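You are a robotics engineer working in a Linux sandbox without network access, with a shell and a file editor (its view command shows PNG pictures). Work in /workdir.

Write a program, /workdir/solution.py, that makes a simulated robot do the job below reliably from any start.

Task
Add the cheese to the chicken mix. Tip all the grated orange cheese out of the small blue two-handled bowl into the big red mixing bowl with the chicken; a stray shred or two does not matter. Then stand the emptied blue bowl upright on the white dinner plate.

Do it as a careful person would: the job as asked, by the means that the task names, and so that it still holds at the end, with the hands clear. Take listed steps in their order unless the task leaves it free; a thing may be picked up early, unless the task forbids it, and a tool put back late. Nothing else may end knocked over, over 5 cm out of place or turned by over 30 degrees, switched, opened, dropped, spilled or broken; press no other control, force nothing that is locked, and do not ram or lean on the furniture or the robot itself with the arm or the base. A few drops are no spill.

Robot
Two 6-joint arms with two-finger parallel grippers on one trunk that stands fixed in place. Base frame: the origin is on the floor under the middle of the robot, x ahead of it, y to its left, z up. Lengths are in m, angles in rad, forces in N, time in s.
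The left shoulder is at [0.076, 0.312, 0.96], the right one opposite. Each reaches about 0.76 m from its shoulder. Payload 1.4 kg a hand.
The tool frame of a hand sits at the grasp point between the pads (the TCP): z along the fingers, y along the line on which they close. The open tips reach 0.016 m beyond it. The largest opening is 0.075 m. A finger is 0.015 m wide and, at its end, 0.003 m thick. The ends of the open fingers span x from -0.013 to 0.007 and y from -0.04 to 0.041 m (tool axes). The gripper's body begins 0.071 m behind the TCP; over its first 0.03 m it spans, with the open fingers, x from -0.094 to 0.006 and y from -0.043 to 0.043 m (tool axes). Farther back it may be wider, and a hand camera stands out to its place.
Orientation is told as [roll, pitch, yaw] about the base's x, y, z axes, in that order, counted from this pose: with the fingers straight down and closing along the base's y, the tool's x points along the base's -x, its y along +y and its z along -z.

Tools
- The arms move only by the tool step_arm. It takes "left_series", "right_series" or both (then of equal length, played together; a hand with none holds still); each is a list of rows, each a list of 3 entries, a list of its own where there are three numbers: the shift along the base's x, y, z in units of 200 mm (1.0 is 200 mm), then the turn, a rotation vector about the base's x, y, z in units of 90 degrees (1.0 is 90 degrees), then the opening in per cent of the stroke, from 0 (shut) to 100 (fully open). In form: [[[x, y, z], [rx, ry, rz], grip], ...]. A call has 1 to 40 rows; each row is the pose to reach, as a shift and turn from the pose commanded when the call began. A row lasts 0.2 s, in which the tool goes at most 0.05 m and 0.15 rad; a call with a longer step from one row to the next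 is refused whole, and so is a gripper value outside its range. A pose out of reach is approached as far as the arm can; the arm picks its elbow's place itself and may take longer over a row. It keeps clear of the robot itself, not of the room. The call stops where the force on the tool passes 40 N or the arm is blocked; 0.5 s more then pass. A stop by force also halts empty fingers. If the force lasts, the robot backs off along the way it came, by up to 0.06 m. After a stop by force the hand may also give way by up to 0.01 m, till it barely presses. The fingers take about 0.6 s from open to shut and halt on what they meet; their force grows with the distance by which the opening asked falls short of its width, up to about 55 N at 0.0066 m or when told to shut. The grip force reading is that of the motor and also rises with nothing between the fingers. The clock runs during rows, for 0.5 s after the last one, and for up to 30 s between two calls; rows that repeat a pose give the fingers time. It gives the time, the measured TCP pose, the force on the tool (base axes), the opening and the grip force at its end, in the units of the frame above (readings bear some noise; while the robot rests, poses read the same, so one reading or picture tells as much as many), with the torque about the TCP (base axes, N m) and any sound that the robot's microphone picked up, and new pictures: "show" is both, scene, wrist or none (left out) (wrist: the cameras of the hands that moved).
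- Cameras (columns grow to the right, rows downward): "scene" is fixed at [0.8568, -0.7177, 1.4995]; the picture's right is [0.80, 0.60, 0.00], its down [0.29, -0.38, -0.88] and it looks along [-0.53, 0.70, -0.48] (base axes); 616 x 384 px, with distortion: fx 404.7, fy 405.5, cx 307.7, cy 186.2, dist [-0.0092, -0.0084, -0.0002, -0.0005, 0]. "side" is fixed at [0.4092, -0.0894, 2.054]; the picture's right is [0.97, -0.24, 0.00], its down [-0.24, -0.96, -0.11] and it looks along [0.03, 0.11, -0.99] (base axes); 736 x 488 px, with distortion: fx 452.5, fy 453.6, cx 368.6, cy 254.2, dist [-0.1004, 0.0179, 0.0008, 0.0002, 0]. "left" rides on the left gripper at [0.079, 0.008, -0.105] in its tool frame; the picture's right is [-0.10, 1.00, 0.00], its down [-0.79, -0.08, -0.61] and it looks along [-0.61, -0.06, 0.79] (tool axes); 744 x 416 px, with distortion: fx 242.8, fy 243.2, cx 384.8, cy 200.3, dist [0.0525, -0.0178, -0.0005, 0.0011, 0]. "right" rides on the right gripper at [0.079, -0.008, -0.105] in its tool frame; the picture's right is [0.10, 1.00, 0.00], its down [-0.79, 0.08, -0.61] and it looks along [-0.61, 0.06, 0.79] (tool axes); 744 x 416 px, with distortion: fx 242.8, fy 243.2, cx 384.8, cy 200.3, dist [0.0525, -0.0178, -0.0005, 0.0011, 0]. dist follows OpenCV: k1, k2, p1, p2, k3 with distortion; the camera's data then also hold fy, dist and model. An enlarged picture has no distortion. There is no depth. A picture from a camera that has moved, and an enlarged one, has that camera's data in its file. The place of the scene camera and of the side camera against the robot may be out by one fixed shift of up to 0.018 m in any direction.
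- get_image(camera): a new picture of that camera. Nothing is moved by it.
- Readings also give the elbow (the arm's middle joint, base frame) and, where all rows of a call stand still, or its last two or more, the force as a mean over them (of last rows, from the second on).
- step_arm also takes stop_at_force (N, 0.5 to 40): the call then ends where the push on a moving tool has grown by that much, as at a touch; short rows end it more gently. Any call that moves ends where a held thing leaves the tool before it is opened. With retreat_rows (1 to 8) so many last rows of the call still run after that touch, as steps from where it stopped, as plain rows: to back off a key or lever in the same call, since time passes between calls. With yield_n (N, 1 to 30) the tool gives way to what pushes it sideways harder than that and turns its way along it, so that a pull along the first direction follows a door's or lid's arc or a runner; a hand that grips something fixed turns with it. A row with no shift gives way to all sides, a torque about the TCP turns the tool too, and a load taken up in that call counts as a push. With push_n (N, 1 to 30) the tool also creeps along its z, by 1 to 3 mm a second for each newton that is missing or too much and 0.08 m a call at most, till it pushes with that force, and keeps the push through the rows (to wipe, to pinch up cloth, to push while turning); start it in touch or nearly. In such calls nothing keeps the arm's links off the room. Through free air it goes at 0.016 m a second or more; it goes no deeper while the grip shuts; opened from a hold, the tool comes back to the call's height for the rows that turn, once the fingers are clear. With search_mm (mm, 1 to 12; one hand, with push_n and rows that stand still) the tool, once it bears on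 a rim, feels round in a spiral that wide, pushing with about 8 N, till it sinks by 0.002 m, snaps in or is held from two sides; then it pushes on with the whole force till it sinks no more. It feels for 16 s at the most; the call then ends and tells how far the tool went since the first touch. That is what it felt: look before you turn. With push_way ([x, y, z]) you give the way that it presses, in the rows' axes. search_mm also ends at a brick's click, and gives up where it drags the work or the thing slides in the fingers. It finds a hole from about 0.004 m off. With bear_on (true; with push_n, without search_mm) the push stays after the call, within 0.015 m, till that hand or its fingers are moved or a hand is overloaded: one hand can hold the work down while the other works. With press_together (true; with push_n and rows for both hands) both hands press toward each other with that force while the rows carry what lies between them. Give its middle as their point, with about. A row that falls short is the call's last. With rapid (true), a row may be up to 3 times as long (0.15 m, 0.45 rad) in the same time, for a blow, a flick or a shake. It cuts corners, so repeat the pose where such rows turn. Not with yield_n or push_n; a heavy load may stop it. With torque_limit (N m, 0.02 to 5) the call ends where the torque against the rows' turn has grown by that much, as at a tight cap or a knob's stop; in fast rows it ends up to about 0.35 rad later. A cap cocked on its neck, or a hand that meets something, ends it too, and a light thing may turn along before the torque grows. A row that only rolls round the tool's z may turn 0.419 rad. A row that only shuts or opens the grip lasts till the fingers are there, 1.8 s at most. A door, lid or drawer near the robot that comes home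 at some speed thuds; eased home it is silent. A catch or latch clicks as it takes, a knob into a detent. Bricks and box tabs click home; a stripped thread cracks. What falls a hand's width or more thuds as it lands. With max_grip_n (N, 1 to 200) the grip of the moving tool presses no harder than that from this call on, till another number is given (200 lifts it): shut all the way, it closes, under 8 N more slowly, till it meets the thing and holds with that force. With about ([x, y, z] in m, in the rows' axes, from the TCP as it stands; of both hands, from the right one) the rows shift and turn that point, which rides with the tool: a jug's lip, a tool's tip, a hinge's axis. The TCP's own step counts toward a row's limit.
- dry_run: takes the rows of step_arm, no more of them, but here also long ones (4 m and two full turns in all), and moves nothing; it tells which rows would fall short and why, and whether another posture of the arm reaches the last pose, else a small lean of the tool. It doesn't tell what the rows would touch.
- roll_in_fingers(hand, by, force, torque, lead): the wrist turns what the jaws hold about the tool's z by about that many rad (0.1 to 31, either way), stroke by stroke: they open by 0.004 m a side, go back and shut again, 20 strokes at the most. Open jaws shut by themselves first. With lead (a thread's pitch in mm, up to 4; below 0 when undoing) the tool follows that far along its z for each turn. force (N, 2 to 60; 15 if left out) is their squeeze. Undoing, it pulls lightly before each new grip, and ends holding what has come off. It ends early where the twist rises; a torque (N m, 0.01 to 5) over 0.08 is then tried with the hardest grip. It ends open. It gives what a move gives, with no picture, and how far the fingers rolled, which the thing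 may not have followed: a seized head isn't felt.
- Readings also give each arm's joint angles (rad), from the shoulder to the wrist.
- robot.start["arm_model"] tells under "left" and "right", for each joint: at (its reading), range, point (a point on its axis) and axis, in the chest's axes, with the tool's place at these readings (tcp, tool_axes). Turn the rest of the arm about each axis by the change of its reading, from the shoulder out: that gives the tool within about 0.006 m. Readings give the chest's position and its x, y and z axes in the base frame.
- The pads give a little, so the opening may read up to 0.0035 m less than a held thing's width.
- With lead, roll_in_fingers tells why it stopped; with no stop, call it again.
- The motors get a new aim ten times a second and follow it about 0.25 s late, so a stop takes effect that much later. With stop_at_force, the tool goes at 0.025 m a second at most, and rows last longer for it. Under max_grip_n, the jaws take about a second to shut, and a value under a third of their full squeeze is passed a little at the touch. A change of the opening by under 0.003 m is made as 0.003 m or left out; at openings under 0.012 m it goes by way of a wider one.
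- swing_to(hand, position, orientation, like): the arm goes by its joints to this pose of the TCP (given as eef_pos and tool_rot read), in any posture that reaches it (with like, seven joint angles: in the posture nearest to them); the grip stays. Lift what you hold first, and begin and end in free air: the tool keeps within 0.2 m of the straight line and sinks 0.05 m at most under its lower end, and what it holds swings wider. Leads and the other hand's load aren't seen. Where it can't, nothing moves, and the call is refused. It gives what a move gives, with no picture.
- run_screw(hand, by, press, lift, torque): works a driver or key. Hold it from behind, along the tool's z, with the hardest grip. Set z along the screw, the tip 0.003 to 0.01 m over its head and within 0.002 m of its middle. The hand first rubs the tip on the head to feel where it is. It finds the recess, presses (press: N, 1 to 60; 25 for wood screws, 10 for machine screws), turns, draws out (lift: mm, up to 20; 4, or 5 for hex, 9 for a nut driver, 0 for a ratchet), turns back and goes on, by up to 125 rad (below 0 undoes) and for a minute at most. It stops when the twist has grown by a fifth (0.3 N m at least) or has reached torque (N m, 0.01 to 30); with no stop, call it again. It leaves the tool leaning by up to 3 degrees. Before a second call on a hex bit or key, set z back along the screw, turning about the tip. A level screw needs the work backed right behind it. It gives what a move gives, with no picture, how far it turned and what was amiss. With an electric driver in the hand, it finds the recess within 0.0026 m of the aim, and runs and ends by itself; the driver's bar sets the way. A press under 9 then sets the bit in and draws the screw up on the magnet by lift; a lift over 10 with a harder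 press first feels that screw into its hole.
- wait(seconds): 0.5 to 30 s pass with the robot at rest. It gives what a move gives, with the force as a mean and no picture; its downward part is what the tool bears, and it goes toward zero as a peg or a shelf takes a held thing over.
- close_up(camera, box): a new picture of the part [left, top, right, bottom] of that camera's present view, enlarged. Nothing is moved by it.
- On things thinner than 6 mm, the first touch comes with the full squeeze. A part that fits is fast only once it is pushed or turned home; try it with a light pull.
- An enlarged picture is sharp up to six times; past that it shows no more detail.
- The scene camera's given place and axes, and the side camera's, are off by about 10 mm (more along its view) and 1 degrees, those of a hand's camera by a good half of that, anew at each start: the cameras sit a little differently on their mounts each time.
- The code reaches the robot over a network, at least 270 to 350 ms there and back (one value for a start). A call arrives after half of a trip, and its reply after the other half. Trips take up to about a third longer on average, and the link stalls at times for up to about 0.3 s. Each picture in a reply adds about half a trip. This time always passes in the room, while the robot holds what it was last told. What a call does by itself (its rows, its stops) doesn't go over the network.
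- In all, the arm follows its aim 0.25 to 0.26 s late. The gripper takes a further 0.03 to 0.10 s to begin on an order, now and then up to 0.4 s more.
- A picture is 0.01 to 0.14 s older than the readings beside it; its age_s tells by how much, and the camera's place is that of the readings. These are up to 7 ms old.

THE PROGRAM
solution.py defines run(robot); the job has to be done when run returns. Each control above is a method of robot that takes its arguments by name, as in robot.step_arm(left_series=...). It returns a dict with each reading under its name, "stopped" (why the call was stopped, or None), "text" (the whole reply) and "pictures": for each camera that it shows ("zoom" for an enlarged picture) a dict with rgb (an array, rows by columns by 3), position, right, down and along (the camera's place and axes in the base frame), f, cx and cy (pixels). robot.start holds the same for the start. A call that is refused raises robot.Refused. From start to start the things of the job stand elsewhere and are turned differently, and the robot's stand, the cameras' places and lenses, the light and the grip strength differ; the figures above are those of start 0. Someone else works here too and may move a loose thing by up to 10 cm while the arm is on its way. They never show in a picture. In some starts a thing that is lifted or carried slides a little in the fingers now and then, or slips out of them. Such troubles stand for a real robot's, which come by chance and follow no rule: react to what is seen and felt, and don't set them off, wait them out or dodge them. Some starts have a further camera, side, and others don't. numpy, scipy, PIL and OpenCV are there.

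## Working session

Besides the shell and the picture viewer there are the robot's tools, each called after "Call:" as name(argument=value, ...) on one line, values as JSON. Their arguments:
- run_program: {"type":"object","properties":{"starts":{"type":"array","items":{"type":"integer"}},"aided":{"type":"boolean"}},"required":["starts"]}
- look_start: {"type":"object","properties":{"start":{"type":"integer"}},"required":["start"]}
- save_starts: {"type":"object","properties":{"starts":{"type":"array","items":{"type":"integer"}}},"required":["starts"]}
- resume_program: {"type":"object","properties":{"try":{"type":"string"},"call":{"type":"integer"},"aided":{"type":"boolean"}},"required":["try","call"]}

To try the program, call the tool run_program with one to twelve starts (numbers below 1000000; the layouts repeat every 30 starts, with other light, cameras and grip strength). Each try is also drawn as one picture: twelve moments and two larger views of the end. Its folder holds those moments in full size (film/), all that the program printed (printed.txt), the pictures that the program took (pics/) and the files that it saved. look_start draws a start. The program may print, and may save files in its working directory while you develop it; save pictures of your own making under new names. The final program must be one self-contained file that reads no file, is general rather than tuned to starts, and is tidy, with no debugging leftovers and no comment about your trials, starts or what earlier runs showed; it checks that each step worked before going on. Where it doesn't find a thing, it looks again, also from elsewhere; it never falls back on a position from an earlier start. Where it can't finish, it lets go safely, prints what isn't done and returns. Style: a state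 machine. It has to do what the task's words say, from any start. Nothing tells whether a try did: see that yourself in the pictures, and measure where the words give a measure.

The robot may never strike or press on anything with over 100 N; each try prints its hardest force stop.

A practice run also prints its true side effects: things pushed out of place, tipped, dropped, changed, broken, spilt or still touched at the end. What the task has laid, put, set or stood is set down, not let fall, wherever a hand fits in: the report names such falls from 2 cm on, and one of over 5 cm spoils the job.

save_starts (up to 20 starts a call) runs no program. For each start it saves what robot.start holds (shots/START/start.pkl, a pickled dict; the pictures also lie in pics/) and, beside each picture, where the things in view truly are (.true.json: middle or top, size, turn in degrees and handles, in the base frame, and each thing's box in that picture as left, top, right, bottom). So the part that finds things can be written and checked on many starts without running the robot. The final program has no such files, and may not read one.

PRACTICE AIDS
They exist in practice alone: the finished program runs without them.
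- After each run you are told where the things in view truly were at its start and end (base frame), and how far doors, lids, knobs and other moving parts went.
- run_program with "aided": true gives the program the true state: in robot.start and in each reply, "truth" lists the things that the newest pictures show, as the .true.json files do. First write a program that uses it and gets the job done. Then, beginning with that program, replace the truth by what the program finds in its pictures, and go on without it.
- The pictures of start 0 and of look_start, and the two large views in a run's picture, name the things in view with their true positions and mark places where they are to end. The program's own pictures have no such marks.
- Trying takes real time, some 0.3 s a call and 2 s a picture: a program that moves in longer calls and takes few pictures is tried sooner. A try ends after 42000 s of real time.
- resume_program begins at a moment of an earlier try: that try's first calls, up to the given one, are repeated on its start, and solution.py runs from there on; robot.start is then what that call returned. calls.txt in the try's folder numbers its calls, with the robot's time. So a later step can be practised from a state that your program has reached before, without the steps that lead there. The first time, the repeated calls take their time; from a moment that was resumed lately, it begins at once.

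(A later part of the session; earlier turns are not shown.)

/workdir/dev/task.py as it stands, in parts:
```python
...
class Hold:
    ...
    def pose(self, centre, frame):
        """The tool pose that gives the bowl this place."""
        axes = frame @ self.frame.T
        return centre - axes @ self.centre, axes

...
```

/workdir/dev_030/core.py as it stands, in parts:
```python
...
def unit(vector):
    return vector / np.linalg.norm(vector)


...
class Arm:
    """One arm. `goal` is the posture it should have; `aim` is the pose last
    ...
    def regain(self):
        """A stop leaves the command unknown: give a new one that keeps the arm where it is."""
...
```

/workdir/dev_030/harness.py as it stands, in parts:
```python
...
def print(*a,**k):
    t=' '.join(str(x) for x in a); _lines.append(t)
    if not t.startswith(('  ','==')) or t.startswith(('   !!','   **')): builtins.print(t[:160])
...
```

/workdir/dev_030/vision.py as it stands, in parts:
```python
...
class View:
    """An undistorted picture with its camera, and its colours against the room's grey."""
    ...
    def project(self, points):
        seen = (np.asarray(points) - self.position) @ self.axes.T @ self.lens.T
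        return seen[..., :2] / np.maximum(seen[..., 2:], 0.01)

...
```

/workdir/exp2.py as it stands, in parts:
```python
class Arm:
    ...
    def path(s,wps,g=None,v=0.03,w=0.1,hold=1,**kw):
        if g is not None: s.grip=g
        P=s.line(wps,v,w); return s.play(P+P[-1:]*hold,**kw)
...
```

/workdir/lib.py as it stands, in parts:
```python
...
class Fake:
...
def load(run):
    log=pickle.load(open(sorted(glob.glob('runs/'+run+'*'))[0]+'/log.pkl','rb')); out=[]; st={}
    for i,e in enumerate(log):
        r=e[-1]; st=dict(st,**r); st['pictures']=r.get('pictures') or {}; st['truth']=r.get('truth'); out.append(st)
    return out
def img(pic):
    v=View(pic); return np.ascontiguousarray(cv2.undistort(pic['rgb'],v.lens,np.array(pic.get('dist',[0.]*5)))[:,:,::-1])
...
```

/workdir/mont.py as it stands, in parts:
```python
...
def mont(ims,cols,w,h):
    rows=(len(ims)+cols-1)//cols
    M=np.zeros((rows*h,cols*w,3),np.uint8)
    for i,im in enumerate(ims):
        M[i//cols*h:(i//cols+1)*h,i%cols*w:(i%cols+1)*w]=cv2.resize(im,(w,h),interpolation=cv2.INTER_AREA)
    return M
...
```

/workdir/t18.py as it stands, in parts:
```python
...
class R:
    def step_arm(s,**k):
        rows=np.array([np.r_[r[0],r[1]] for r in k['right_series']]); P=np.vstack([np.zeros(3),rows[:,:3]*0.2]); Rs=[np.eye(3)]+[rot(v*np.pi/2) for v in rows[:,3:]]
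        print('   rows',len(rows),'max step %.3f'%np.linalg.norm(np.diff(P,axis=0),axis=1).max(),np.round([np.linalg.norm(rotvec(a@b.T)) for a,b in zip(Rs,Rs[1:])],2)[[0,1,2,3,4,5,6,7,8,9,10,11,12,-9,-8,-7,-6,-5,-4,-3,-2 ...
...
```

```bash
cd /workdir; cat runs/033_start171/detail.txt | cut -c1-200; echo; cat runs/033_start166/detail.txt | cut -c1-200
```

```text
== 0 prepare t 0
   2 camera_shift [-1  1 -2]
   4 camera_shift None
== 4 survey t 10
   5 sighting white at [640 238 946] ax [-1. -1.] sup 0.95 err [21  8 11]
   5 locate white at [635 236 938] ax [-1. -1.] sup 0.95 err [16  6  3]
   6 sighting red at [658 -72 991] ax [5. 1.] sup 0.91 err [-17   7 -31]
   6 locate red at [ 669  -70 1021] ax [5. 1.] sup 0.91 err [-6  9  0]
   8 sighting red at [ 664  -80 1001] ax [4. 1.] sup 0.89 err [ -9  -2 -21]
   8 sight_mixing_bowl r red at [ 671  -78 1015] ax [4. 1.] sup 0.89 err [-3  0 -7]
   9 sighting red at [ 711  -82 1022] ax [ 0. -1.] sup 0.89 err [41 -1  0]
   9 sight_mixing_bowl l red at [ 711  -83 1024] ax [ 0. -1.] sup 0.89 err [41 -2  2]
== 9 find t 18
   11 sighting blue at [ 568 -354  943] ax [2. 1.] sup 0.87 err [ 12   3 -39]
   11 locate blue at [ 580 -354  959] ax [2. 1.] sup 0.87 err [ 24   3 -23]
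== 11 pick t 22
   11 easiest_grip (array([-6., 45.]), 1, 'az -6', 'handles 0', 7.0)
   13 sighting blue at [ 561 -352  965] ax [2. 1.] sup 0.82 err [  5   5 -17]
   13 easiest_grip (array([-6., 45.]), 1, 'az -6', 'handles 0', 7.0)
   17 sight_bowl r blue at [ 558 -353  971] ax [ 3. -1.] sup 0.77 err [  1   5 -11] miss [ 0 -1  1]
   20 sight_bowl r blue at [ 560 -353  973] ax [4. 0.] sup 0.80 err [ 3  4 -9] miss [1 0 1]
   24 inspect_hold r c [-5 54 28] depth 28 lean 46 side 0 open 9.6 W -0.8/0.0 err [ 4  3 -7] tilt 0
== 25 carry_on t 51
   26 inspect_hold r c [-5 54 28] depth 28 lean 46 side 3 open 9.3 W 6.3/6.3 err [ 5  4 -5] tilt 8
== 26 pour t 52
   27 sighting red at [ 711  -82 1022] ax [-0. -1.] sup 0.90 err [41 -1  0]
   27 sight_mixing_bowl l red at [ 710  -83 1024] ax [-0. -1.] sup 0.90 err [40 -2  2]
   27 mixing_bowl_moved (False, 'red at [ 671  -78 1015] ax [4. 1.] sup 0.89 err [-3  0 -7]')
   29 inspect_hold r c [-5 54 28] depth 28 lean 45 side 3 open 9.3 W 7.1/6.3 err [ 5  0 -6] tilt 5
   30 sighting red at [ 710  -83 1022] ax [-0. -1.] sup 0.88 err [41 -1  0]
   30 sight_mixing_bowl l red at [ 709  -84 1024] ax [-0. -1.] sup 0.88 err [40 -3  2]
   30 mixing_bowl_moved (False, 'red at [ 671  -78 1015] ax [4. 1.] sup 0.89 err [-3  0 -7]')
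   30 righting 138 short [0.025, 0.0, 0.0]
== 31 carry_on t 69
   32 inspect_hold r c [-3 53 27] depth 27 lean 43 side 2 open 9.0 W 4.7/4.2 err [ 8 -3 -8] tilt 7
== 32 inspect t 70
   36 cheese_in 0.00010280395334651544
== 37 carry_on t 83
   38 inspect_hold r c [-3 53 27] depth 27 lean 43 side 2 open 9.0 W 4.5/4.2 err [16 -1 -9] tilt 76
== 38 pour t 84
   39 sighting red at [ 706  -79 1025] ax [ 0. -2.] sup 0.89 err [36  2  3]
   39 sight_mixing_bowl l red at [ 706  -81 1027] ax [ 0. -2.] sup 0.89 err [35  0  5]
   39 mixing_bowl_moved (False, 'red at [ 671  -78 1015] ax [4. 1.] sup 0.89 err [-3  0 -7]')
   41 inspect_hold r c [-4 54 28] depth 28 lean 44 side 2 open 9.0 W 3.9/4.2 err [ 5 -1 -7] tilt 3
   42 sighting red at [ 704  -78 1026] ax [ 0. -2.] sup 0.88 err [34  4  4]
   42 sight_mixing_bowl l red at [ 703  -80 1028] ax [ 0. -2.] sup 0.88 err [33  2  6]
   42 mixing_bowl_moved (False, 'red at [ 671  -78 1015] ax [4. 1.] sup 0.89 err [-3  0 -7]')
   42 righting 138 short [0.025, 0.0, 0.0]
== 43 carry_on t 105
   44 inspect_hold r c [-3 53 28] depth 28 lean 43 side 2 open 8.9 W 4.9/4.2 err [ 6 -3 -7] tilt 8
== 44 inspect t 106
   48 cheese_in 0.0
== 49 carry_on t 119
   50 inspect_hold r c [-5 53 29] depth 29 lean 41 side 2 open 8.9 W 5.0/4.2 err [12 -1 -9] tilt 76
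== 50 hand_over t 120
   52 sighting red at [ 709  -81 1023] ax [-0. -1.] sup 0.87 err [39  0  1]
   52 sight_mixing_bowl l red at [ 708  -83 1025] ax [-0. -1.] sup 0.87 err [38 -2  3]
   52 mixing_bowl_moved (False, 'red at [ 671  -78 1015] ax [4. 1.] sup 0.89 err [-3  0 -7]')
   53 inspect_hold r c [-5 53 29] depth 29 lean 41 side 2 open 8.9 W 4.4/4.2 err [ 6 -6 -4] tilt 27
   56 sight_bowl l blue at [ 260  -19 1129] ax [-26.   2.] sup 0.72 err [ -1 -25   7] miss [ 1  2 -3]
   60 sight_bowl l blue at [ 256  -11 1130] ax [-26.   2.] sup 0.68 err [ -6 -17   8] miss [ 1  0 -1]
   63 sight_bowl l blue at [ 254  -13 1129] ax [-27.   1.] sup 0.59 err [ -8 -18   7] miss [0 0 1]
   70 inspect_hold l c [14 50 -5] depth -5 lean 52 side -1 open 5.4 W -5.9/0.0 err [ -8 -22   4] tilt 29
hand_over: the fingers have not got the wall well
== 70 recover t 159
   70 let_go l W -5.9 miss [6 0 7]
== 73 carry_on t 169
   74 inspect_hold r c [ 4 57 24] depth 24 lean 32 side 1 open 6.7 W 4.3/4.2 err [ 7 -6 -6] tilt 28
== 74 hand_over t 170
   76 sighting red at [ 709  -80 1024] ax [ 0. -1.] sup 0.88 err [39  2  2]
   76 sight_mixing_bowl l red at [ 709  -81 1026] ax [ 0. -1.] sup 0.88 err [38  0  4]
   76 mixing_bowl_moved (False, 'red at [ 671  -78 1015] ax [4. 1.] sup 0.89 err [-3  0 -7]')
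   77 inspect_hold r c [ 5 55 24] depth 24 lean 32 side 1 open 6.7 W 3.9/4.2 err [ 7 -6 -6] tilt 27
   80 sight_bowl l blue at [ 263  -20 1135] ax [-27.   0.] sup 0.73 err [ -2 -25   8] miss [ 1  3 -2]
   84 sight_bowl l blue at [ 259  -13 1134] ax [-26.   0.] sup 0.65 err [ -6 -18   7] miss [ 0  0 -1]
   89 sight_bowl l blue at [ 257  -16 1132] ax [-27.   0.] sup 0.62 err [ -7 -18   7] miss [ 1 -1  2]
   !! 90 step_arm stopped in row 3 (left hand): the held thing left the tool; the commanded pose is now the measured one []
hand_over: stopped in row 3 (left hand): the held thing left the tool; the commanded pose is now the measured one
== 91 recover t 202
   91 let_go l W -0.1 miss [0 0 1]
== 94 carry_on t 212
   95 inspect_hold r c [ 6 57 24] depth 24 lean 28 side 0 open 6.3 W 8.9/4.2 err [ 5 -7 -6] tilt 25
== 95 hand_over t 213
   97 sighting red at [ 707  -78 1025] ax [ 0. -2.] sup 0.86 err [37  3  3]
   97 sight_mixing_bowl l red at [ 706  -80 1027] ax [ 0. -2.] sup 0.86 err [36  2  5]
   97 mixing_bowl_moved (False, 'red at [ 671  -78 1015] ax [4. 1.] sup 0.89 err [-3  0 -7]')
   98 inspect_hold r c [ 6 57 24] depth 24 lean 28 side 0 open 6.3 W 9.9/4.2 err [ 5 -7 -6] tilt 25
   104 sight_bowl l blue at [ 260  -18 1132] ax [-26.   0.] sup 0.74 err [ -1 -25   7] miss [ 0  3 -3]
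   108 sight_bowl l blue at [ 255  -11 1132] ax [-26.   0.] sup 0.69 err [ -7 -19   6] miss [0 0 0]
   113 sight_bowl l blue at [ 256  -14 1132] ax [-27.   1.] sup 0.62 err [ -7 -18   7] miss [ 1 -1  4]
   120 inspect_hold l c [  7  49 -12] depth -12 lean 46 side -2 open 4.0 W -8.8/0.0 err [ -8 -18  -1] tilt 32
hand_over: the fingers have not got the wall well
== 120 recover t 257
   120 let_go l W -8.8 miss [ 4 -6 17]
== 123 carry_on t 267
   124 inspect_hold r c [ 5 56 21] depth 21 lean 35 side -0 open 6.6 W 11.0/4.2 err [ 7 -8 -6] tilt 26
== 124 hand_over t 268
   126 sighting red at [ 710  -80 1022] ax [-0. -1.] sup 0.88 err [40  1  0]
   126 sight_mixing_bowl l red at [ 710  -82 1025] ax [-0. -1.] sup 0.88 err [40 -1  3]
   126 mixing_bowl_moved (False, 'red at [ 671  -78 1015] ax [4. 1.] sup 0.89 err [-3  0 -7]')
   127 inspect_hold r c [ 5 57 21] depth 21 lean 35 side -0 open 6.6 W 9.6/4.2 err [ 5 -6 -6] tilt 25
   133 sight_bowl l blue at [ 260  -19 1134] ax [-26.  -1.] sup 0.74 err [ -1 -26   7] miss [ 0  3 -2]
   137 sight_bowl l blue at [ 256  -12 1133] ax [-26.  -0.] sup 0.66 err [ -6 -19   6] miss [-1  0  0]
   142 sight_bowl l blue at [ 255  -14 1132] ax [-27.  -0.] sup 0.60 err [ -8 -18   6] miss [ 1 -2  3]
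   !! 146 step_arm stopped in row 1 (left hand): the held thing left the tool; the commanded pose is now the measured one []
hand_over: stopped in row 1 (left hand): the held thing left the tool; the commanded pose is now the measured one
== 147 recover t 308
   147 let_go l W -0.0 miss [0 0 0]
== 150 carry_on t 319
   151 inspect_hold r c [ 5 56 21] depth 21 lean 34 side -0 open 6.5 W 18.0/4.2 err [ 5 -7 -6] tilt 25
== 151 hand_over t 320
   153 sighting red at [ 710  -81 1023] ax [-0. -1.] sup 0.88 err [40  1  1]
   153 sight_mixing_bowl l red at [ 709  -82 1025] ax [-0. -1.] sup 0.88 err [39 -1  3]
   153 mixing_bowl_moved (False, 'red at [ 671  -78 1015] ax [4. 1.] sup 0.89 err [-3  0 -7]')
   154 inspect_hold r c [ 5 55 21] depth 21 lean 34 side 0 open 6.5 W 21.6/4.2 err [ 6 -6 -4] tilt 22
   160 sight_bowl l blue at [ 248  -30 1131] ax [-24.   2.] sup 0.75 err [ -3 -25   9] miss [ 1  2 -1]
   164 sight_bowl l blue at [ 244  -24 1130] ax [-23.   3.] sup 0.71 err [ -8 -19   8] miss [-1 -1  1]
   169 sight_bowl l blue at [ 244  -27 1128] ax [-25.   3.] sup 0.61 err [ -8 -18   8] miss [ 2 -2  2]
   175 inspect_hold l c [ 9 47 32] depth 32 lean 46 side 3 open 9.3 W -2.2/0.0 err [ -8 -22  10] tilt 22
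== 175 withdraw t 363
   179 let_go r W 19.2 miss [-12 -25 -14]
   !! 182 step_arm stopped in row 14 (right hand): the force on the tool passed its limit at 44 N (the readings are from after the stop); the commanded pose is now the measured one []
withdraw: stopped in row 14 (right hand): the force on the tool passed its limit at 44 N (the readings are from after the stop); the commanded pose is now the measured one
== 183 recover t 378
   183 let_go r W 0.6 miss [ 0  0 -1]
== 186 carry_on t 386
   187 inspect_hold l c [ 9 46 33] depth 33 lean 45 side 1 open 9.2 W -1.9/4.2 err [-10 -17  15] tilt 23
== 187 shake_out t 387
   190 inspect_hold l c [10 47 32] depth 32 lean 47 side 2 open 9.2 W -6.3/4.2 err [  3 -20  10] tilt 1
   190 righting 138 short [0.115, 0.085, 0.075]
   !! 191 step_arm stopped in row 7 (left hand): the arm was blocked; the commanded pose is now the measured one ['row 6 (row 6: the arm is stretched; short by 0.008 m and 0.052 rad)']
   192 righting 61 short [0.115, 0.085, 0.075]
shake_out: stopped in row 7 (left hand): the arm was blocked; the commanded pose is now the measured one
== 193 recover t 402
   193 let_go r W 0.4 miss [-1 -1 -1]
== 196 carry_on t 409
   197 inspect_hold l c [10 47 32] depth 32 lean 47 side 1 open 9.2 W 4.0/4.2 err [  5 -20  10] tilt 6
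== 197 seek_plate t 410
   199 inspect_hold l c [10 46 32] depth 32 lean 47 side 2 open 9.2 W 3.4/4.2 err [18 -2  4] tilt 7
   199 sighting white at [643 235 943] ax [-1. -1.] sup 0.95 err [24  6  8]
   199 aim_at white at [633 226 941] ax [-1. -1.] sup 0.95 err [14 -4  6] skew -2.5 stand [631 224 997] [ 0.99 -0.13  0.02]
== 199 place t 417
   201 inspect_hold l c [ 9 45 33] depth 33 lean 45 side 1 open 9.2 W 4.0/4.2 err [ 14 -10  11] tilt 3
   201 aim_at white at [635 217 944] ax [-2. -1.] sup 0.85 err [ 16 -13   9] skew -2.5 stand [ 633  216 1000] [ 0.99 -0.14  0.04]
   205 let_go l W -1.1 miss [ 3 -2  2]
== 207 check t 436
   209 sighting blue at [667 228 987] ax [-0. -1.] sup 0.86 err [45  4 -1]
   209 sighting white at [641 237 945] ax [-2. -1.] sup 0.97 err [22  8 11]
   209 stands_on (np.True_, 'blue at [667 228 987] ax [-0. -1.] sup 0.86 err [45  4 -1]', 'white at [641 237 945] ax [-2. -1.] sup 0.97 err [22  8 11]')
   pile side 3347 [-34  -8]

== 0 prepare t 0
   2 camera_shift [ 1 -5 -7]
   4 camera_shift [-5  1  9]
== 4 survey t 11
   5 sighting white at [592 247 976] ax [-6. -3.] sup 0.95 err [19 -7 42]
   5 locate white at [573 239 950] ax [-6. -3.] sup 0.95 err [  0 -14  16]
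   6 sighting red at [ 679  -69 1041] ax [ 1. -2.] sup 0.89 err [ 8 13 19]
   6 locate red at [ 678  -74 1031] ax [ 1. -2.] sup 0.89 err [7 8 9]
   8 sighting red at [ 670  -69 1029] ax [ 1. -3.] sup 0.81 err [-1 13  7]
   8 sight_mixing_bowl r red at [ 670  -73 1026] ax [ 1. -3.] sup 0.81 err [ 0 10  4]
   9 sighting red at [ 668 -103 1048] ax [-5. -3.] sup 0.89 err [  3 -20  26]
   9 sight_mixing_bowl l red at [ 659 -106 1030] ax [-5. -3.] sup 0.89 err [ -7 -23   8]
== 9 find t 20
   11 sighting blue at [ 604 -373  969] ax [-2. -1.] sup 0.84 err [ 32   9 -13]
   11 locate blue at [ 603 -378  969] ax [-2. -1.] sup 0.84 err [ 30   4 -13]
== 11 pick t 24
   11 easiest_grip (array([-68.,  45.]), 1, 'az -8', 'handles 85', 86.0)
   13 sighting blue at [ 586 -387  973] ax [-2. -2.] sup 0.78 err [13 -5 -9]
   13 easiest_grip (array([-65.,  45.]), 1, 'az -10', 'handles 85', 86.0)
   17 sight_bowl r blue at [ 579 -386  982] ax [-2. -3.] sup 0.70 err [ 6 -3  0] miss [ 0 -1  1]
   20 sight_bowl r blue at [ 580 -389  983] ax [-2. -3.] sup 0.74 err [ 7 -6  1] miss [-1 -1  0]
   24 inspect_hold r c [-3 54 28] depth 28 lean 44 side 1 open 8.3 W -0.5/0.0 err [ 6 -7  3] tilt 0
== 25 carry_on t 54
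   26 inspect_hold r c [-3 55 29] depth 29 lean 44 side 1 open 8.3 W 4.1/5.4 err [ 7 -6  6] tilt 5
== 26 pour t 55
   27 sighting red at [ 667 -100 1049] ax [-5. -3.] sup 0.90 err [  1 -17  27]
   27 sight_mixing_bowl l red at [ 658 -104 1031] ax [-5. -3.] sup 0.90 err [ -8 -20   9]
   27 mixing_bowl_moved (False, 'red at [ 670  -73 1026] ax [ 1. -3.] sup 0.81 err [ 0 10  4]')
   29 inspect_hold r c [ 0 55 26] depth 26 lean 39 side 3 open 7.2 W 5.9/5.4 err [6 4 6] tilt 6
   30 sighting red at [ 667 -101 1049] ax [-5. -3.] sup 0.90 err [  2 -18  27]
   30 sight_mixing_bowl l red at [ 658 -104 1030] ax [-5. -3.] sup 0.90 err [ -7 -21   9]
   30 mixing_bowl_moved (False, 'red at [ 670  -73 1026] ax [ 1. -3.] sup 0.81 err [ 0 10  4]')
   30 righting 138 short [0.05, 0.0, 0.0]
== 31 carry_on t 74
   32 inspect_hold r c [ 4 57 19] depth 19 lean 30 side -0 open 4.6 W 4.8/4.2 err [5 3 7] tilt 16
== 32 inspect t 75
   36 cheese_in 0.00012871097872803528
== 37 carry_on t 88
   38 inspect_hold r c [ 4 57 11] depth 11 lean 31 side 1 open 4.2 W 4.6/4.2 err [5 4 4] tilt 77
== 38 set_back t 90
   40 inspect_hold r c [ 7 59  4] depth 4 lean 29 side 2 open 3.7 W 4.3/4.2 err [7 3 5] tilt 3
   43 let_go r W -0.9 miss [0 0 6]
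== 46 find t 114
   48 sighting blue at [ 617 -384  986] ax [-0. -2.] sup 0.86 err [36  4  4]
   48 locate blue at [ 615 -389  983] ax [-0. -2.] sup 0.86 err [35  0  1]
== 48 pick t 117
   48 easiest_grip (array([-19.,  45.]), 1, 'az -9', 'handles 135', 133.0)
   50 sighting blue at [ 588 -384  986] ax [-0. -3.] sup 0.75 err [7 4 4]
   50 easiest_grip (array([-14.,  45.]), 1, 'az -9', 'handles 135', 133.0)
   54 sight_bowl r blue at [ 585 -389  988] ax [-2. -2.] sup 0.76 err [ 5 -1  6] miss [ 0  0 -1]
   58 sight_bowl r blue at [ 586 -389  988] ax [-2. -2.] sup 0.76 err [6 0 6] miss [0 0 0]
   62 inspect_hold r c [-4 54 33] depth 33 lean 43 side 1 open 8.5 W -0.6/0.0 err [ 4 -1  7] tilt 0
== 63 carry_on t 148
   64 inspect_hold r c [-1 55 31] depth 31 lean 38 side 2 open 7.2 W 3.2/3.5 err [ 5 -1  7] tilt 2
== 64 pour t 149
   65 sighting red at [ 665  -97 1050] ax [-5. -4.] sup 0.90 err [  0 -14  28]
   65 sight_mixing_bowl l red at [ 656 -101 1032] ax [-5. -4.] sup 0.90 err [ -9 -17  11]
   65 mixing_bowl_moved (False, 'red at [ 670  -73 1026] ax [ 1. -3.] sup 0.81 err [ 0 10  4]')
   67 inspect_hold r c [ 1 56 30] depth 30 lean 33 side 1 open 6.2 W 3.2/3.5 err [5 4 6] tilt 4
   68 sighting red at [ 664  -96 1051] ax [-5. -4.] sup 0.90 err [ -1 -13  29]
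   68 sight_mixing_bowl l red at [ 654 -100 1033] ax [-5. -4.] sup 0.90 err [-11 -17  11]
   68 mixing_bowl_moved (False, 'red at [ 670  -73 1026] ax [ 1. -3.] sup 0.81 err [ 0 10  4]')
   68 righting 138 short [0.075, 0.015, 0.0]
== 69 carry_on t 167
   70 inspect_hold r c [ 2 57 29] depth 29 lean 31 side 0 open 5.4 W 4.1/4.2 err [5 3 5] tilt 12
== 70 inspect t 168
   74 cheese_in 0.0
== 75 carry_on t 181
   76 inspect_hold r c [ 2 56 30] depth 30 lean 30 side -0 open 5.4 W 4.7/4.2 err [4 4 5] tilt 76
== 76 hand_over t 182
   78 sighting red at [ 670 -100 1049] ax [-5. -3.] sup 0.90 err [  4 -17  27]
   78 sight_mixing_bowl l red at [ 660 -103 1030] ax [-5. -3.] sup 0.90 err [ -5 -20   8]
   78 mixing_bowl_moved (False, 'red at [ 670  -73 1026] ax [ 1. -3.] sup 0.81 err [ 0 10  4]')
   79 inspect_hold r c [ 2 56 29] depth 29 lean 30 side 0 open 5.4 W 3.5/4.2 err [-7 10  2] tilt 26
   82 sight_bowl l blue at [ 274  -43 1154] ax [-30.   7.] sup 0.68 err [  1 -39  37] miss [ 1  3 -2]
   86 sight_bowl l blue at [ 272  -32 1149] ax [-30.   7.] sup 0.66 err [ -1 -28  33] miss [0 1 0]
   88 sight_bowl l blue at [ 272  -31 1149] ax [-30.   6.] sup 0.62 err [ -1 -27  32] miss [ 0  0 -1]
   92 inspect_hold l c [-7 55 30] depth 30 lean 48 side 2 open 10.6 W -0.2/0.0 err [ -5 -24  31] tilt 25
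== 92 withdraw t 218
   96 let_go r W -0.8 miss [ 5 -3  1]
== 99 carry_on t 234
   100 inspect_hold l c [-7 55 30] depth 30 lean 48 side 2 open 10.6 W 3.7/4.2 err [ -3 -23  33] tilt 25
== 100 shake_out t 236
   103 inspect_hold l c [-7 55 31] depth 31 lean 48 side 2 open 10.6 W 3.3/4.2 err [  8 -21  17] tilt 15
   103 righting 138 short [0.1, 0.065, 0.055]
== 104 carry_on t 254
   105 inspect_hold l c [-4 53 30] depth 30 lean 43 side 1 open 9.5 W 3.6/4.2 err [  6 -22  23] tilt 9
== 105 seek_plate t 255
   107 inspect_hold l c [-4 52 31] depth 31 lean 41 side 1 open 9.5 W 3.0/4.2 err [ 6  6 19] tilt 13
   107 sighting white at [586 264 959] ax [-6. -5.] sup 0.90 err [13 11 25]
   107 aim_at white at [576 262 952] ax [-6. -5.] sup 0.90 err [ 4  9 17] skew 3.3 stand [ 571  258 1007] [ 0.99 -0.09  0.09]
== 107 place t 262
   109 inspect_hold l c [-4 53 30] depth 30 lean 41 side 0 open 9.5 W 4.7/4.2 err [ 7 -4 24] tilt 4
   109 aim_at white at [586 251 957] ax [-7. -3.] sup 0.86 err [13 -2 23] skew 3.3 stand [ 580  249 1013] [ 0.99 -0.1   0.11]
   113 let_go l W -1.0 miss [ 2 -1  2]
== 115 check t 282
   117 sighting blue at [ 611  243 1021] ax [-5. -3.] sup 0.80 err [36 -9 33]
   117 sighting white at [593 248 976] ax [-5. -3.] sup 0.96 err [20 -5 42]
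   117 stands_on (np.True_, 'blue at [ 611  243 1021] ax [-5. -3.] sup 0.80 err [36 -9 33]', 'white at [593 248 976] ax [-5. -3.] sup 0.96 err [20 -5 42]')
   pile side 4132 [-14  -2]
```

```bash
cd /workdir; grep -h "camera_shift" runs/0[2-3]*/detail.txt | awk '{print $1, ($3=="None")?"None":"ok"}' | sort | uniq -c; grep -l "camera_shift None" runs/0[2-3]*/detail.txt; cat > t45.py <<'E'
from lib import *
L=load('033_start171')
for n in (88,89,90,91,92,93,94,95,145,146,147,148): 
    r=L[n]; print(n,np.array(r['right_eef_pos']),np.array(r['right_tool_rot']),np.array(r['left_eef_pos']),r['left_opening'],r.get('stopped'))
print(L[90]['text'])
ims=[]
arm=Arm(Fake(L[4]),'left')
for n in (0,4,5,9):
    r=L[n]; v=View(r['pictures']['left']); a=Arm(Fake(r),'left'); im=img(r['pictures']['left'])
    tips=np.array([[0.006, side * (a.opening / 2 + 0.002), 0.016] for side in (-1, 1)])
    for q in v.project(a.pose[0]+tips@a.pose[1].T): cv2.circle(im,tuple(np.round(q).astype(int)),3,(0,255,0),1)
    ims.append(im)
cv2.imwrite('view/t45.png',mont(ims,2,744,416))
E
python t45.py
```

```text
     59 2 ok
      6 3 ok
      1 4 None
     58 4 ok
      6 6 ok
runs/033_start171/detail.txt
88 [ 0.3322 -0.0083  1.1219] [-0.487 -0.497  1.812] [ 0.2081 -0.021   1.1125] 0.0374 None
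89 [ 0.3322 -0.0084  1.1219] [-0.485 -0.497  1.812] [ 0.2081 -0.021   1.1125] 0.0374 None
90 [ 0.3318 -0.0116  1.1198] [-0.475 -0.489  1.799] [ 0.2106 -0.0216  1.1154] 0.0147 stopped in row 3 (left hand): the held thing left the tool; the commanded pose is now the measured one
91 [ 0.3303 -0.0163  1.111 ] [-0.443 -0.454  1.782] [ 0.211  -0.022   1.1161] 0.0147 None
92 [ 0.3303 -0.0163  1.1108] [-0.443 -0.454  1.782] [ 0.2104 -0.0216  1.1154] 0.0338 None
93 [ 0.3304 -0.0163  1.1104] [-0.441 -0.454  1.78 ] [0.1874 0.0328 1.1549] 0.0338 None
94 [ 0.3302 -0.0164  1.1097] [-0.44  -0.452  1.78 ] [0.2897 0.3008 1.1547] 0.0338 None
95 [ 0.3302 -0.0165  1.1096] [-0.44  -0.452  1.78 ] [0.2897 0.3008 1.1548] 0.0338 None
145 [ 0.332  -0.0167  1.1196] [-0.513 -0.487  1.843] [ 0.2221 -0.0281  1.0946] 0.0158 None
146 [ 0.3263 -0.0212  1.1099] [-0.461 -0.466  1.822] [ 0.2227 -0.0225  1.0777] 0.0151 stopped in row 1 (left hand): the held thing left the tool; the commanded pose is now the measured one
147 [ 0.3263 -0.0212  1.1098] [-0.459 -0.466  1.821] [ 0.2228 -0.0224  1.0776] 0.0151 None
148 [ 0.3262 -0.0213  1.1096] [-0.459 -0.466  1.821] [ 0.2226 -0.0225  1.0776] 0.034 None
time_s: 201.2
left_eef_pos: [0.2106, -0.0216, 1.1154]
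left_tool_rot: [0.689, -0.735, -2.047]
left_force: [-0.9, 1.7, 2.7]
left_mean force: [-0.52, 1.7, 1.73]
left_torque: [-0.07, -0.06, 0.1]
left_opening: 0.0147
left_gripper_force: 0.6
left_joint angles: [1.225, -0.319, 0.0, 1.841, 0.66, 1.625, -0.576]
left_elbow: [0.039, 0.359, 1.2111]
right_eef_pos: [0.3318, -0.0116, 1.1198]
right_tool_rot: [-0.475, -0.489, 1.799]
right_force: [2.2, -1.1, -3.0]
right_mean force: [1.22, -0.52, -3.47]
right_torque: [-0.08, -0.35, 0.02]
right_opening: 0.0065
right_gripper_force: 51.9
right_joint angles: [0.867, 0.084, 0.0, 1.292, 1.1, 1.51, -0.789]
right_elbow: [0.0869, -0.2682, 1.223]
left joints allow a turn about the tool's z of: [1.396, -2.793]
chest position: [0.0001, 0.0, 0.9602]
chest axes: [[1.0, 0.0, 0.0], [0.0, 1.0, 0.0], [0.0, 0.0, 1.0]]
stopped in row 3 (left hand): the held thing left the tool; the commanded pose is now the measured one
```

View /workdir/view/t45.png

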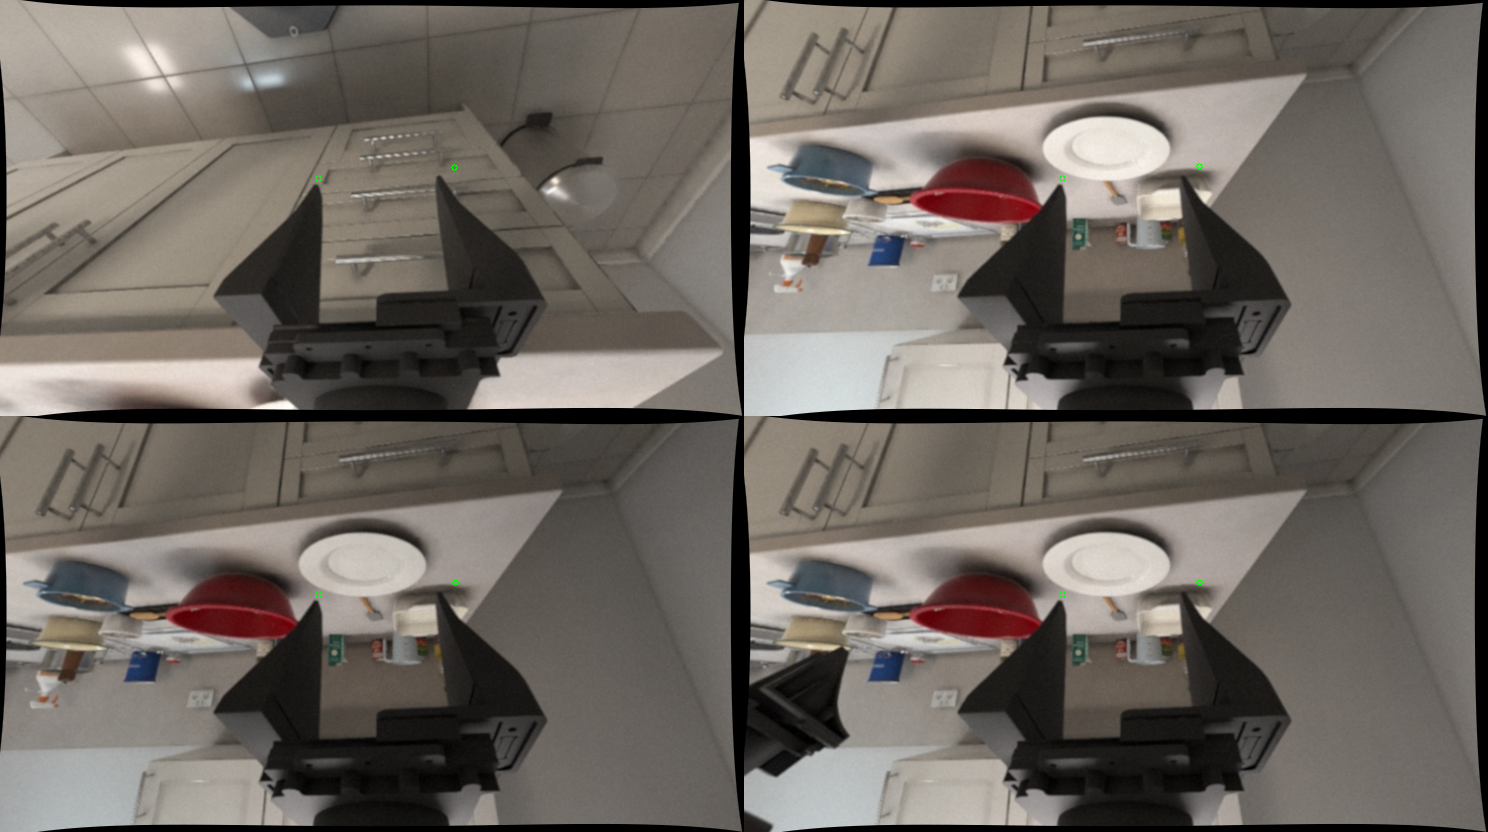

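```bash
cd /workdir; cat > t46.py <<'E'
from lib import *
def cs(arm, replies):
    tips = np.array([[0.006, side * (arm.opening / 2 + 0.002), 0.016] for side in (-1, 1)])
    position, axes = arm.pose
    views = [View(reply["pictures"][arm.side]) for reply in replies]
    view, light = views[-1], np.minimum(np.max([each.light for each in views], axis=0), -0.2)
    expected = view.project(position + tips @ axes.T)
    across = unit(expected[1] - expected[0])
    found = []; sc=[]
    for side, pixel in zip((-1, 1), expected):
        wedge = np.array([[-2, 0], [-5, 16], [-5, 28], [21, 28], [2, 0]]) @ [side * across, [-across[1], across[0]]]
        finger = np.zeros((81, 81), np.uint8)
        cv2.fillPoly(finger, [np.round(wedge + 40).astype(np.int32)], 1)
        around = cv2.dilate(finger, np.ones((7, 7))) - finger
        finger[62:] = around[62:] = 0
        kernel = np.float32(around / around.sum() - finger / finger.sum())
        corner = np.round(pixel).astype(int) - 32
        match = cv2.filter2D(light, -1, kernel)[corner[1]:corner[1] + 65, corner[0]:corner[0] + 65]
        found.append(corner + cv2.minMaxLoc(match)[3]); sc.append(match.max())
    fit = least_squares(lambda shift: (view.project(position + (tips - shift) @ axes.T) - found).ravel(), np.zeros(3))
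    return fit, np.array(found), expected, sc
import os
seen=set(); rows=[]
for d in sorted(glob.glob('runs/0[1-3]*'))[::-1]:
    st=d.split('start')[1]
    if st in seen or not os.path.exists(d+'/log.pkl') or not os.path.exists(d+'/detail.txt'): continue
    L=load(d[5:]); 
    if L[0]['time_s']>0: continue
    seen.add(st)
    for s in ('left','right'):
        rs=[r for r in L if s in r['pictures'] and r[s+'_opening']>0.074][:2]
        if len(rs)<2: continue
        fit,found,exp,sc=cs(Arm(Fake(rs[-1]),s),rs)
        rows.append((st,s,fit.x,np.abs(fit.fun).max(),sc))
        if np.abs(fit.fun).max()>1.8 or np.linalg.norm(fit.x)>0.015 or st=='171': print(st,s,np.round(fit.x*1000),np.round(fit.fun,1),found.ravel(),np.round(exp.ravel()),np.round(sc,2))
X=np.array([r[2] for r in rows]); print(len(X),X.mean(0),X.std(0),np.percentile([r[3] for r in rows],[50,90,99]))
E
python t46.py
```

```text
171 left [11.  6. -4.] [ 0.4  5.3 -0.4 -5.1] [315 185 442 185] [318. 178. 455. 166.] [0.75 0.55]
171 right [-1.  1. -2.] [ 0.  -0.2 -0.   0.2] [316 164 451 175] [317. 168. 453. 179.] [0.72 0.67]
166 right [ 1. -5. -7.] [ 0.2 -1.9 -0.2  2. ] [328 166 458 173] [317. 168. 453. 179.] [0.71 0.64]
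52 right [-13.  -2.   1.] [ 0.2 -1.8 -0.2  1.9] [319 153 464 162] [317. 171. 453. 182.] [0.75 0.66]
38 left [4. 5. 5.] [ 0.3  3.1 -0.2 -3. ] [306 186 444 181] [315. 178. 451. 167.] [0.76 0.54]
109 right [ 7. -0. -6.] [ 0.2 -1.8 -0.2  1.9] [320 175 448 182] [317. 168. 453. 179.] [0.59 0.56]
49 right [ 4. -1. -5.] [ 0.2 -1.8 -0.2  1.9] [320 170 450 177] [317. 167. 452. 178.] [0.71 0.7 ]
41 right [-0. -6.  3.] [ 0.2 -2.2 -0.2  2.3] [326 172 464 179] [317. 167. 452. 178.] [0.72 0.57]
46 left [1. 7. 6.] [ 0.2  2.7 -0.2 -2.7] [302 184 441 178] [316. 178. 451. 167.] [0.72 0.58]
44 left [ 12.  -2. -12.] [ 0.   0.3 -0.  -0.3] [327 183 451 173] [315. 178. 454. 166.] [0.86 0.67]
43 left [13. -0. -9.] [ 0.1  1.1 -0.1 -1.1] [324 188 447 180] [315. 180. 451. 168.] [0.7  0.65]
42 left [ 5.  3. -3.] [ 0.2  2.  -0.2 -1.9] [316 181 446 174] [318. 179. 453. 167.] [0.76 0.62]
36 right [-12.  -1.  12.] [ 0.1 -1.6 -0.1  1.7] [312 161 466 171] [318. 167. 453. 179.] [0.68 0.62]
34 right [-0. -8.  7.] [ 0.2 -2.8 -0.2  2.9] [328 178 469 184] [316. 168. 452. 179.] [0.7  0.69]
27 left [-3.  3. 10.] [ 0.3  3.1 -0.3 -3. ] [305 180 451 174] [316. 178. 452. 167.] [0.69 0.58]
24 right [ 5. -3.  1.] [ 0.2 -2.5 -0.2  2.6] [322 179 456 185] [317. 167. 452. 179.] [0.75 0.68]
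20 right [-10.  -1.  11.] [ 0.1 -1.  -0.1  1. ] [312 163 464 174] [317. 167. 453. 179.] [0.68 0.59]
12 right [-6. -5.  1.] [ 0.2 -2.  -0.2  2.1] [324 161 464 169] [316. 167. 452. 178.] [0.73 0.62]
108 [0.0003 0.0003 0.0009] [0.005  0.0033 0.0057] [0.9409 1.8941 3.117 ]
```

```bash
cd /workdir; cat > t47.py <<'E'
exec(open('t46.py').read().split('import os')[0])
import os,re
seen=set(); rows=[]
for d in sorted(glob.glob('runs/0[1-3]*'))[::-1]:
    st=d.split('start')[1]
    if st in seen or not os.path.exists(d+'/log.pkl') or not os.path.exists(d+'/detail.txt'): continue
    L=load(d[5:]); 
    if L[0]['time_s']>0: continue
    seen.add(st)
    for s in ('left','right'):
        al=[r for r in L if s in r['pictures'] and r[s+'_opening']>0.074]; rs=[]
        for r in al:
            if all(np.linalg.norm(np.array(r[s+'_eef_pos'])-q[s+'_eef_pos'])>0.02 for q in rs): rs.append(r)
        if len(rs)<3: continue
        o=[cs(Arm(Fake(rs[k-1]),s),rs[:k])[0] for k in (2,3,min(len(rs),6))]
        rows.append([np.abs(f.fun).max() for f in o]+[1000*np.linalg.norm(o[0].x-o[2].x),1000*np.linalg.norm(o[1].x-o[2].x)])
        if rows[-1][0]>1.8 or rows[-1][3]>3: print(st,s,len(rs),[(np.round(f.x*1000),round(float(np.abs(f.fun).max()),1)) for f in o])
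print(np.percentile(rows,[50,90,100],axis=0))
E
python t47.py
cat > t48.py <<'E'
import glob,re,numpy as np
R=[]
for f in sorted(glob.glob('runs/0[2-3]*/detail.txt')):
    ls=open(f).read().split('\n'); st=None
    for i,l in enumerate(ls):
        if l.startswith('=='): st=l.split()[2]
        m=re.search(r'inspect_hold (\w) .*depth (-?\d+) lean (-?\d+) side \S+ open ([\d.]+)',l)
        if m and st in('pick','hand_over') and 'sight_bowl' in ls[i-1]+ls[i-2]: R.append((st,m[1],int(m[2]),int(m[3]),float(m[4]),f[5:-11]))
for st in ('pick','hand_over'):
    r=sorted([x for x in R if x[0]==st],key=lambda x:x[4]); print(st,len(r))
    for x in r[:12]+r[-4:]: print('  ',x)
    print('   least depth',sorted(r,key=lambda x:x[2])[:6])
E
python t48.py
```

```text
171 left 3 [(array([11.,  6., -4.]), 5.3), (array([12.,  6., -5.]), 5.3), (array([12.,  6., -5.]), 5.3)]
166 right 4 [(array([ 1., -5., -7.]), 2.0), (array([ 1., -6., -7.]), 2.0), (array([ 1., -5., -7.]), 2.6)]
52 right 4 [(array([-13.,  -2.,   1.]), 1.9), (array([-13.,  -3.,   1.]), 1.9), (array([-13.,  -2.,   1.]), 1.8)]
38 left 3 [(array([4., 5., 5.]), 3.1), (array([3., 5., 3.]), 1.1), (array([3., 5., 3.]), 1.1)]
109 right 4 [(array([ 7., -0., -6.]), 1.9), (array([ 7., -0., -6.]), 1.9), (array([ 7.,  0., -6.]), 1.9)]
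49 right 4 [(array([ 4., -1., -5.]), 1.9), (array([ 4., -1., -5.]), 1.9), (array([ 4., -1., -5.]), 1.9)]
41 right 4 [(array([-0., -6.,  3.]), 2.3), (array([-0., -6.,  3.]), 2.4), (array([-1., -6.,  3.]), 2.3)]
46 left 3 [(array([1., 7., 6.]), 2.7), (array([1., 7., 6.]), 2.8), (array([1., 7., 6.]), 2.8)]
42 left 3 [(array([ 5.,  3., -3.]), 2.0), (array([ 5.,  4., -3.]), 1.9), (array([ 5.,  4., -3.]), 1.9)]
34 right 4 [(array([-0., -8.,  7.]), 2.9), (array([-0., -8.,  7.]), 2.9), (array([ 0., -8.,  7.]), 2.9)]
27 left 3 [(array([-3.,  3., 10.]), 3.1), (array([-4.,  3.,  9.]), 2.2), (array([-4.,  3.,  9.]), 2.2)]
24 right 4 [(array([ 5., -3.,  1.]), 2.6), (array([ 5., -4.,  1.]), 1.6), (array([ 5., -3.,  2.]), 2.1)]
12 right 4 [(array([-6., -5.,  1.]), 2.1), (array([-6., -5.,  1.]), 2.2), (array([-6., -5.,  2.]), 3.2)]
[[0.9409 0.9998 1.0051 0.6243 0.    ]
 [1.8941 1.8825 1.8955 1.0255 0.592 ]
 [5.3068 5.3205 5.3205 1.8849 1.6474]]
pick 91
   ('pick', 'r', 27, 44, 7.7, '024_start46')
   ('pick', 'r', 26, 47, 7.8, '021_start16')
   ('pick', 'r', 26, 45, 7.8, '024_start35')
   ('pick', 'r', 28, 44, 7.9, '029_start38')
   ('pick', 'l', 30, 45, 8.3, '020_start13')
   ('pick', 'l', 31, 45, 8.3, '020_start13')
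   ('pick', 'l', 30, 43, 8.3, '021_start13')
   ('pick', 'r', 29, 46, 8.3, '026_start41')
   ('pick', 'r', 28, 44, 8.3, '033_start166')
   ('pick', 'r', 32, 41, 8.4, '022_start26')
   ('pick', 'r', 30, 46, 8.4, '026_start53')
   ('pick', 'r', 33, 43, 8.5, '033_start166')
   ('pick', 'r', 26, 52, 11.3, '025_start15')
   ('pick', 'r', 37, 45, 11.4, '025_start7')
   ('pick', 'r', 26, 53, 11.5, '023_start37')
   ('pick', 'l', 37, 51, 14.2, '021_start13')
   least depth [('pick', 'r', 26, 47, 7.8, '021_start16'), ('pick', 'r', 26, 45, 7.8, '024_start35'), ('pick', 'r', 26, 47, 9.4, '021_start24'), ('pick', 'r', 26, 47, 9.4, '025_start7'), ('pick', 'r', 26, 52, 10.6, '029_start48'), ('pick', 'r', 26, 52, 11.3, '025_start15')]
hand_over 67
   ('hand_over', 'l', -12, 46, 4.0, '033_start171')
   ('hand_over', 'l', -5, 52, 5.4, '033_start171')
   ('hand_over', 'l', -6, 53, 8.4, '026_start53')
   ('hand_over', 'l', 31, 47, 8.9, '023_start36')
   ('hand_over', 'l', 28, 49, 9.0, '020_start6')
   ('hand_over', 'l', 30, 48, 9.2, '022_start19')
   ('hand_over', 'l', 26, 49, 9.2, '023_start34')
   ('hand_over', 'l', 28, 47, 9.2, '025_start33')
   ('hand_over', 'l', 27, 48, 9.2, '029_start52')
   ('hand_over', 'l', 28, 48, 9.3, '024_start44')
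   ('hand_over', 'l', 32, 46, 9.3, '033_start171')
   ('hand_over', 'l', 29, 46, 9.4, '020_start12')
   ('hand_over', 'l', 30, 46, 10.9, '022_start28')
   ('hand_over', 'l', 29, 48, 10.9, '029_start48')
   ('hand_over', 'l', 28, 51, 11.1, '021_start25')
   ('hand_over', 'l', 29, 50, 11.3, '022_start15')
   least depth [('hand_over', 'l', -12, 46, 4.0, '033_start171'), ('hand_over', 'l', -6, 53, 8.4, '026_start53'), ('hand_over', 'l', -5, 52, 5.4, '033_start171'), ('hand_over', 'l', 7, 44, 9.8, '026_start53'), ('hand_over', 'l', 25, 52, 10.8, '023_start32'), ('hand_over', 'l', 25, 54, 10.9, '021_start23')]
```

```bash
cd /workdir; cat > dev/e4.py <<'E'

def run(robot):
    np.set_printoptions(precision=4,suppress=True)
    def show(t,r): print(t,np.array(r['right_eef_pos']),np.array(r['right_tool_rot']),np.array(r['left_eef_pos']),r['stopped'] if 'stopped' in r else '')
    show('start',robot.start)
    l=Arm(robot,'left'); l.grip=100
    r=robot.wait(seconds=2); show('wait',r)
    for k in range(2):
        l.reply=r; l.regain(); show('swing',l.reply)
        r=robot.wait(seconds=2); show('wait',r)
    for k in range(2):
        r=robot.step_arm(left_series=[[[0,0,0.02*(i+1)*(1-2*k)],[0,0,0],100] for i in range(10)],stop_at_force=0.5); show('stop',r)
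        r=robot.wait(seconds=2); show('wait',r)
E
cat dev/core.py dev/vision.py dev/e4.py > solution.py
```

```text
(no output)
```

Call:
resume_program(try="033_start171", call=53, aided=true)

```text
start 171: the program ran to its end; ended at 148 s after 9 calls; force stops 0; side effects: cheese bowl is still touched; picture: runs/034_start171/film.png
truly, at the start (base frame, m): cheese bowl middle [0.555, -0.357, 0.946], turned 97.0 degrees; mixing bowl middle [0.67, -0.08, 0.966], turned -90.0 degrees; dinner plate middle [0.619, 0.23, 0.922], turned -89.0 degrees; top worktop unit drawer middle [0.708, 0.32, 0.78], slid to 0.0 (shut 0.0, open 0.475); right pan cupboard door middle [0.509, -0.553, 0.511], turned to 0.0 degrees (shut 0.0, open 108.0)
truly, at the end (base frame, m): cheese bowl middle [0.266, -0.011, 1.065], turned -169.0 degrees; mixing bowl middle [0.67, -0.08, 0.966], turned -90.0 degrees; dinner plate middle [0.619, 0.23, 0.922], turned -89.0 degrees
truly, parts that move: top worktop unit drawer slides from 0 (shut) to 475 (open) mm: 0 at the start, 0 to 0 on the way, 0 at the end; right pan cupboard door turns from 0 (shut) to 108 (open) degrees: 0 at the start, 0 to 0 on the way, 0 at the end
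start [0.3297 0.0029 1.1145] [-0.513 -0.649  1.89 ] [0.2914 0.3    1.1571] None
wait [0.3297 0.003  1.1146] [-0.515 -0.649  1.89 ] [0.2914 0.3    1.157 ] None
swing [0.3298 0.003  1.1147] [-0.515 -0.649  1.89 ] [0.2912 0.2999 1.1568] None
wait [0.3298 0.0031 1.1148] [-0.515 -0.649  1.89 ] [0.2912 0.2999 1.1568] None
swing [0.3298 0.0031 1.1148] [-0.515 -0.649  1.89 ] [0.2912 0.2999 1.1568] None
wait [0.3298 0.0032 1.115 ] [-0.515 -0.649  1.89 ] [0.2912 0.2999 1.1568] None
stop [ 0.3249 -0.0041  1.0997] [-0.445 -0.609  1.847] [0.2911 0.2997 1.1571] stopped in row 2 (left hand): the force on the tool changed by as much as was asked; the commanded pose now lies on the row's line, as far along as the tool got
wait [ 0.3248 -0.0041  1.0995] [-0.445 -0.609  1.847] [0.2911 0.2997 1.1571] None
stop [ 0.3198 -0.0111  1.0863] [-0.386 -0.571  1.812] [0.2907 0.3001 1.1552] stopped in row 2 (left hand): the force on the tool changed by as much as was asked; the commanded pose now lies on the row's line, as far along as the tool got
wait [ 0.3198 -0.0111  1.0861] [-0.386 -0.571  1.812] [0.2907 0.3001 1.1553] None
```

```bash
cd /workdir; cat > t49.py <<'E'
exec(open('t46.py').read().split('import os')[0])
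import os
ims=[]
for run,s in (('033_start171','left'),('029_start38','left'),('024_start46','left'),('023_start34','right')):
    L=load(run); al=[r for r in L if s in r['pictures'] and r[s+'_opening']>0.074]; rs=[]
    for r in al:
        if all(np.linalg.norm(np.array(r[s+'_eef_pos'])-q[s+'_eef_pos'])>0.02 for q in rs): rs.append(r)
    vs=[View(r['pictures'][s]) for r in rs[:3]]
    fit,found,exp,sc=cs(Arm(Fake(rs[1]),s),rs[:2])
    for l in [v.light for v in vs]+[np.max([v.light for v in vs[:2]],axis=0)]:
        g=cv2.cvtColor(np.uint8(np.clip((l+1.6)/2*255,0,255)),cv2.COLOR_GRAY2BGR)[140:230,280:490]
        g=cv2.resize(g,None,fx=2.2,fy=2.2,interpolation=cv2.INTER_CUBIC)
        for q in found: cv2.circle(g,tuple(np.round((q+0.5-[280,140])*2.2).astype(int)),2,(0,0,255),-1)
        ims.append(g)
cv2.imwrite('view/t49.png',mont(ims,4,462,198))
E
python t49.py
```

```text
(no output)
```

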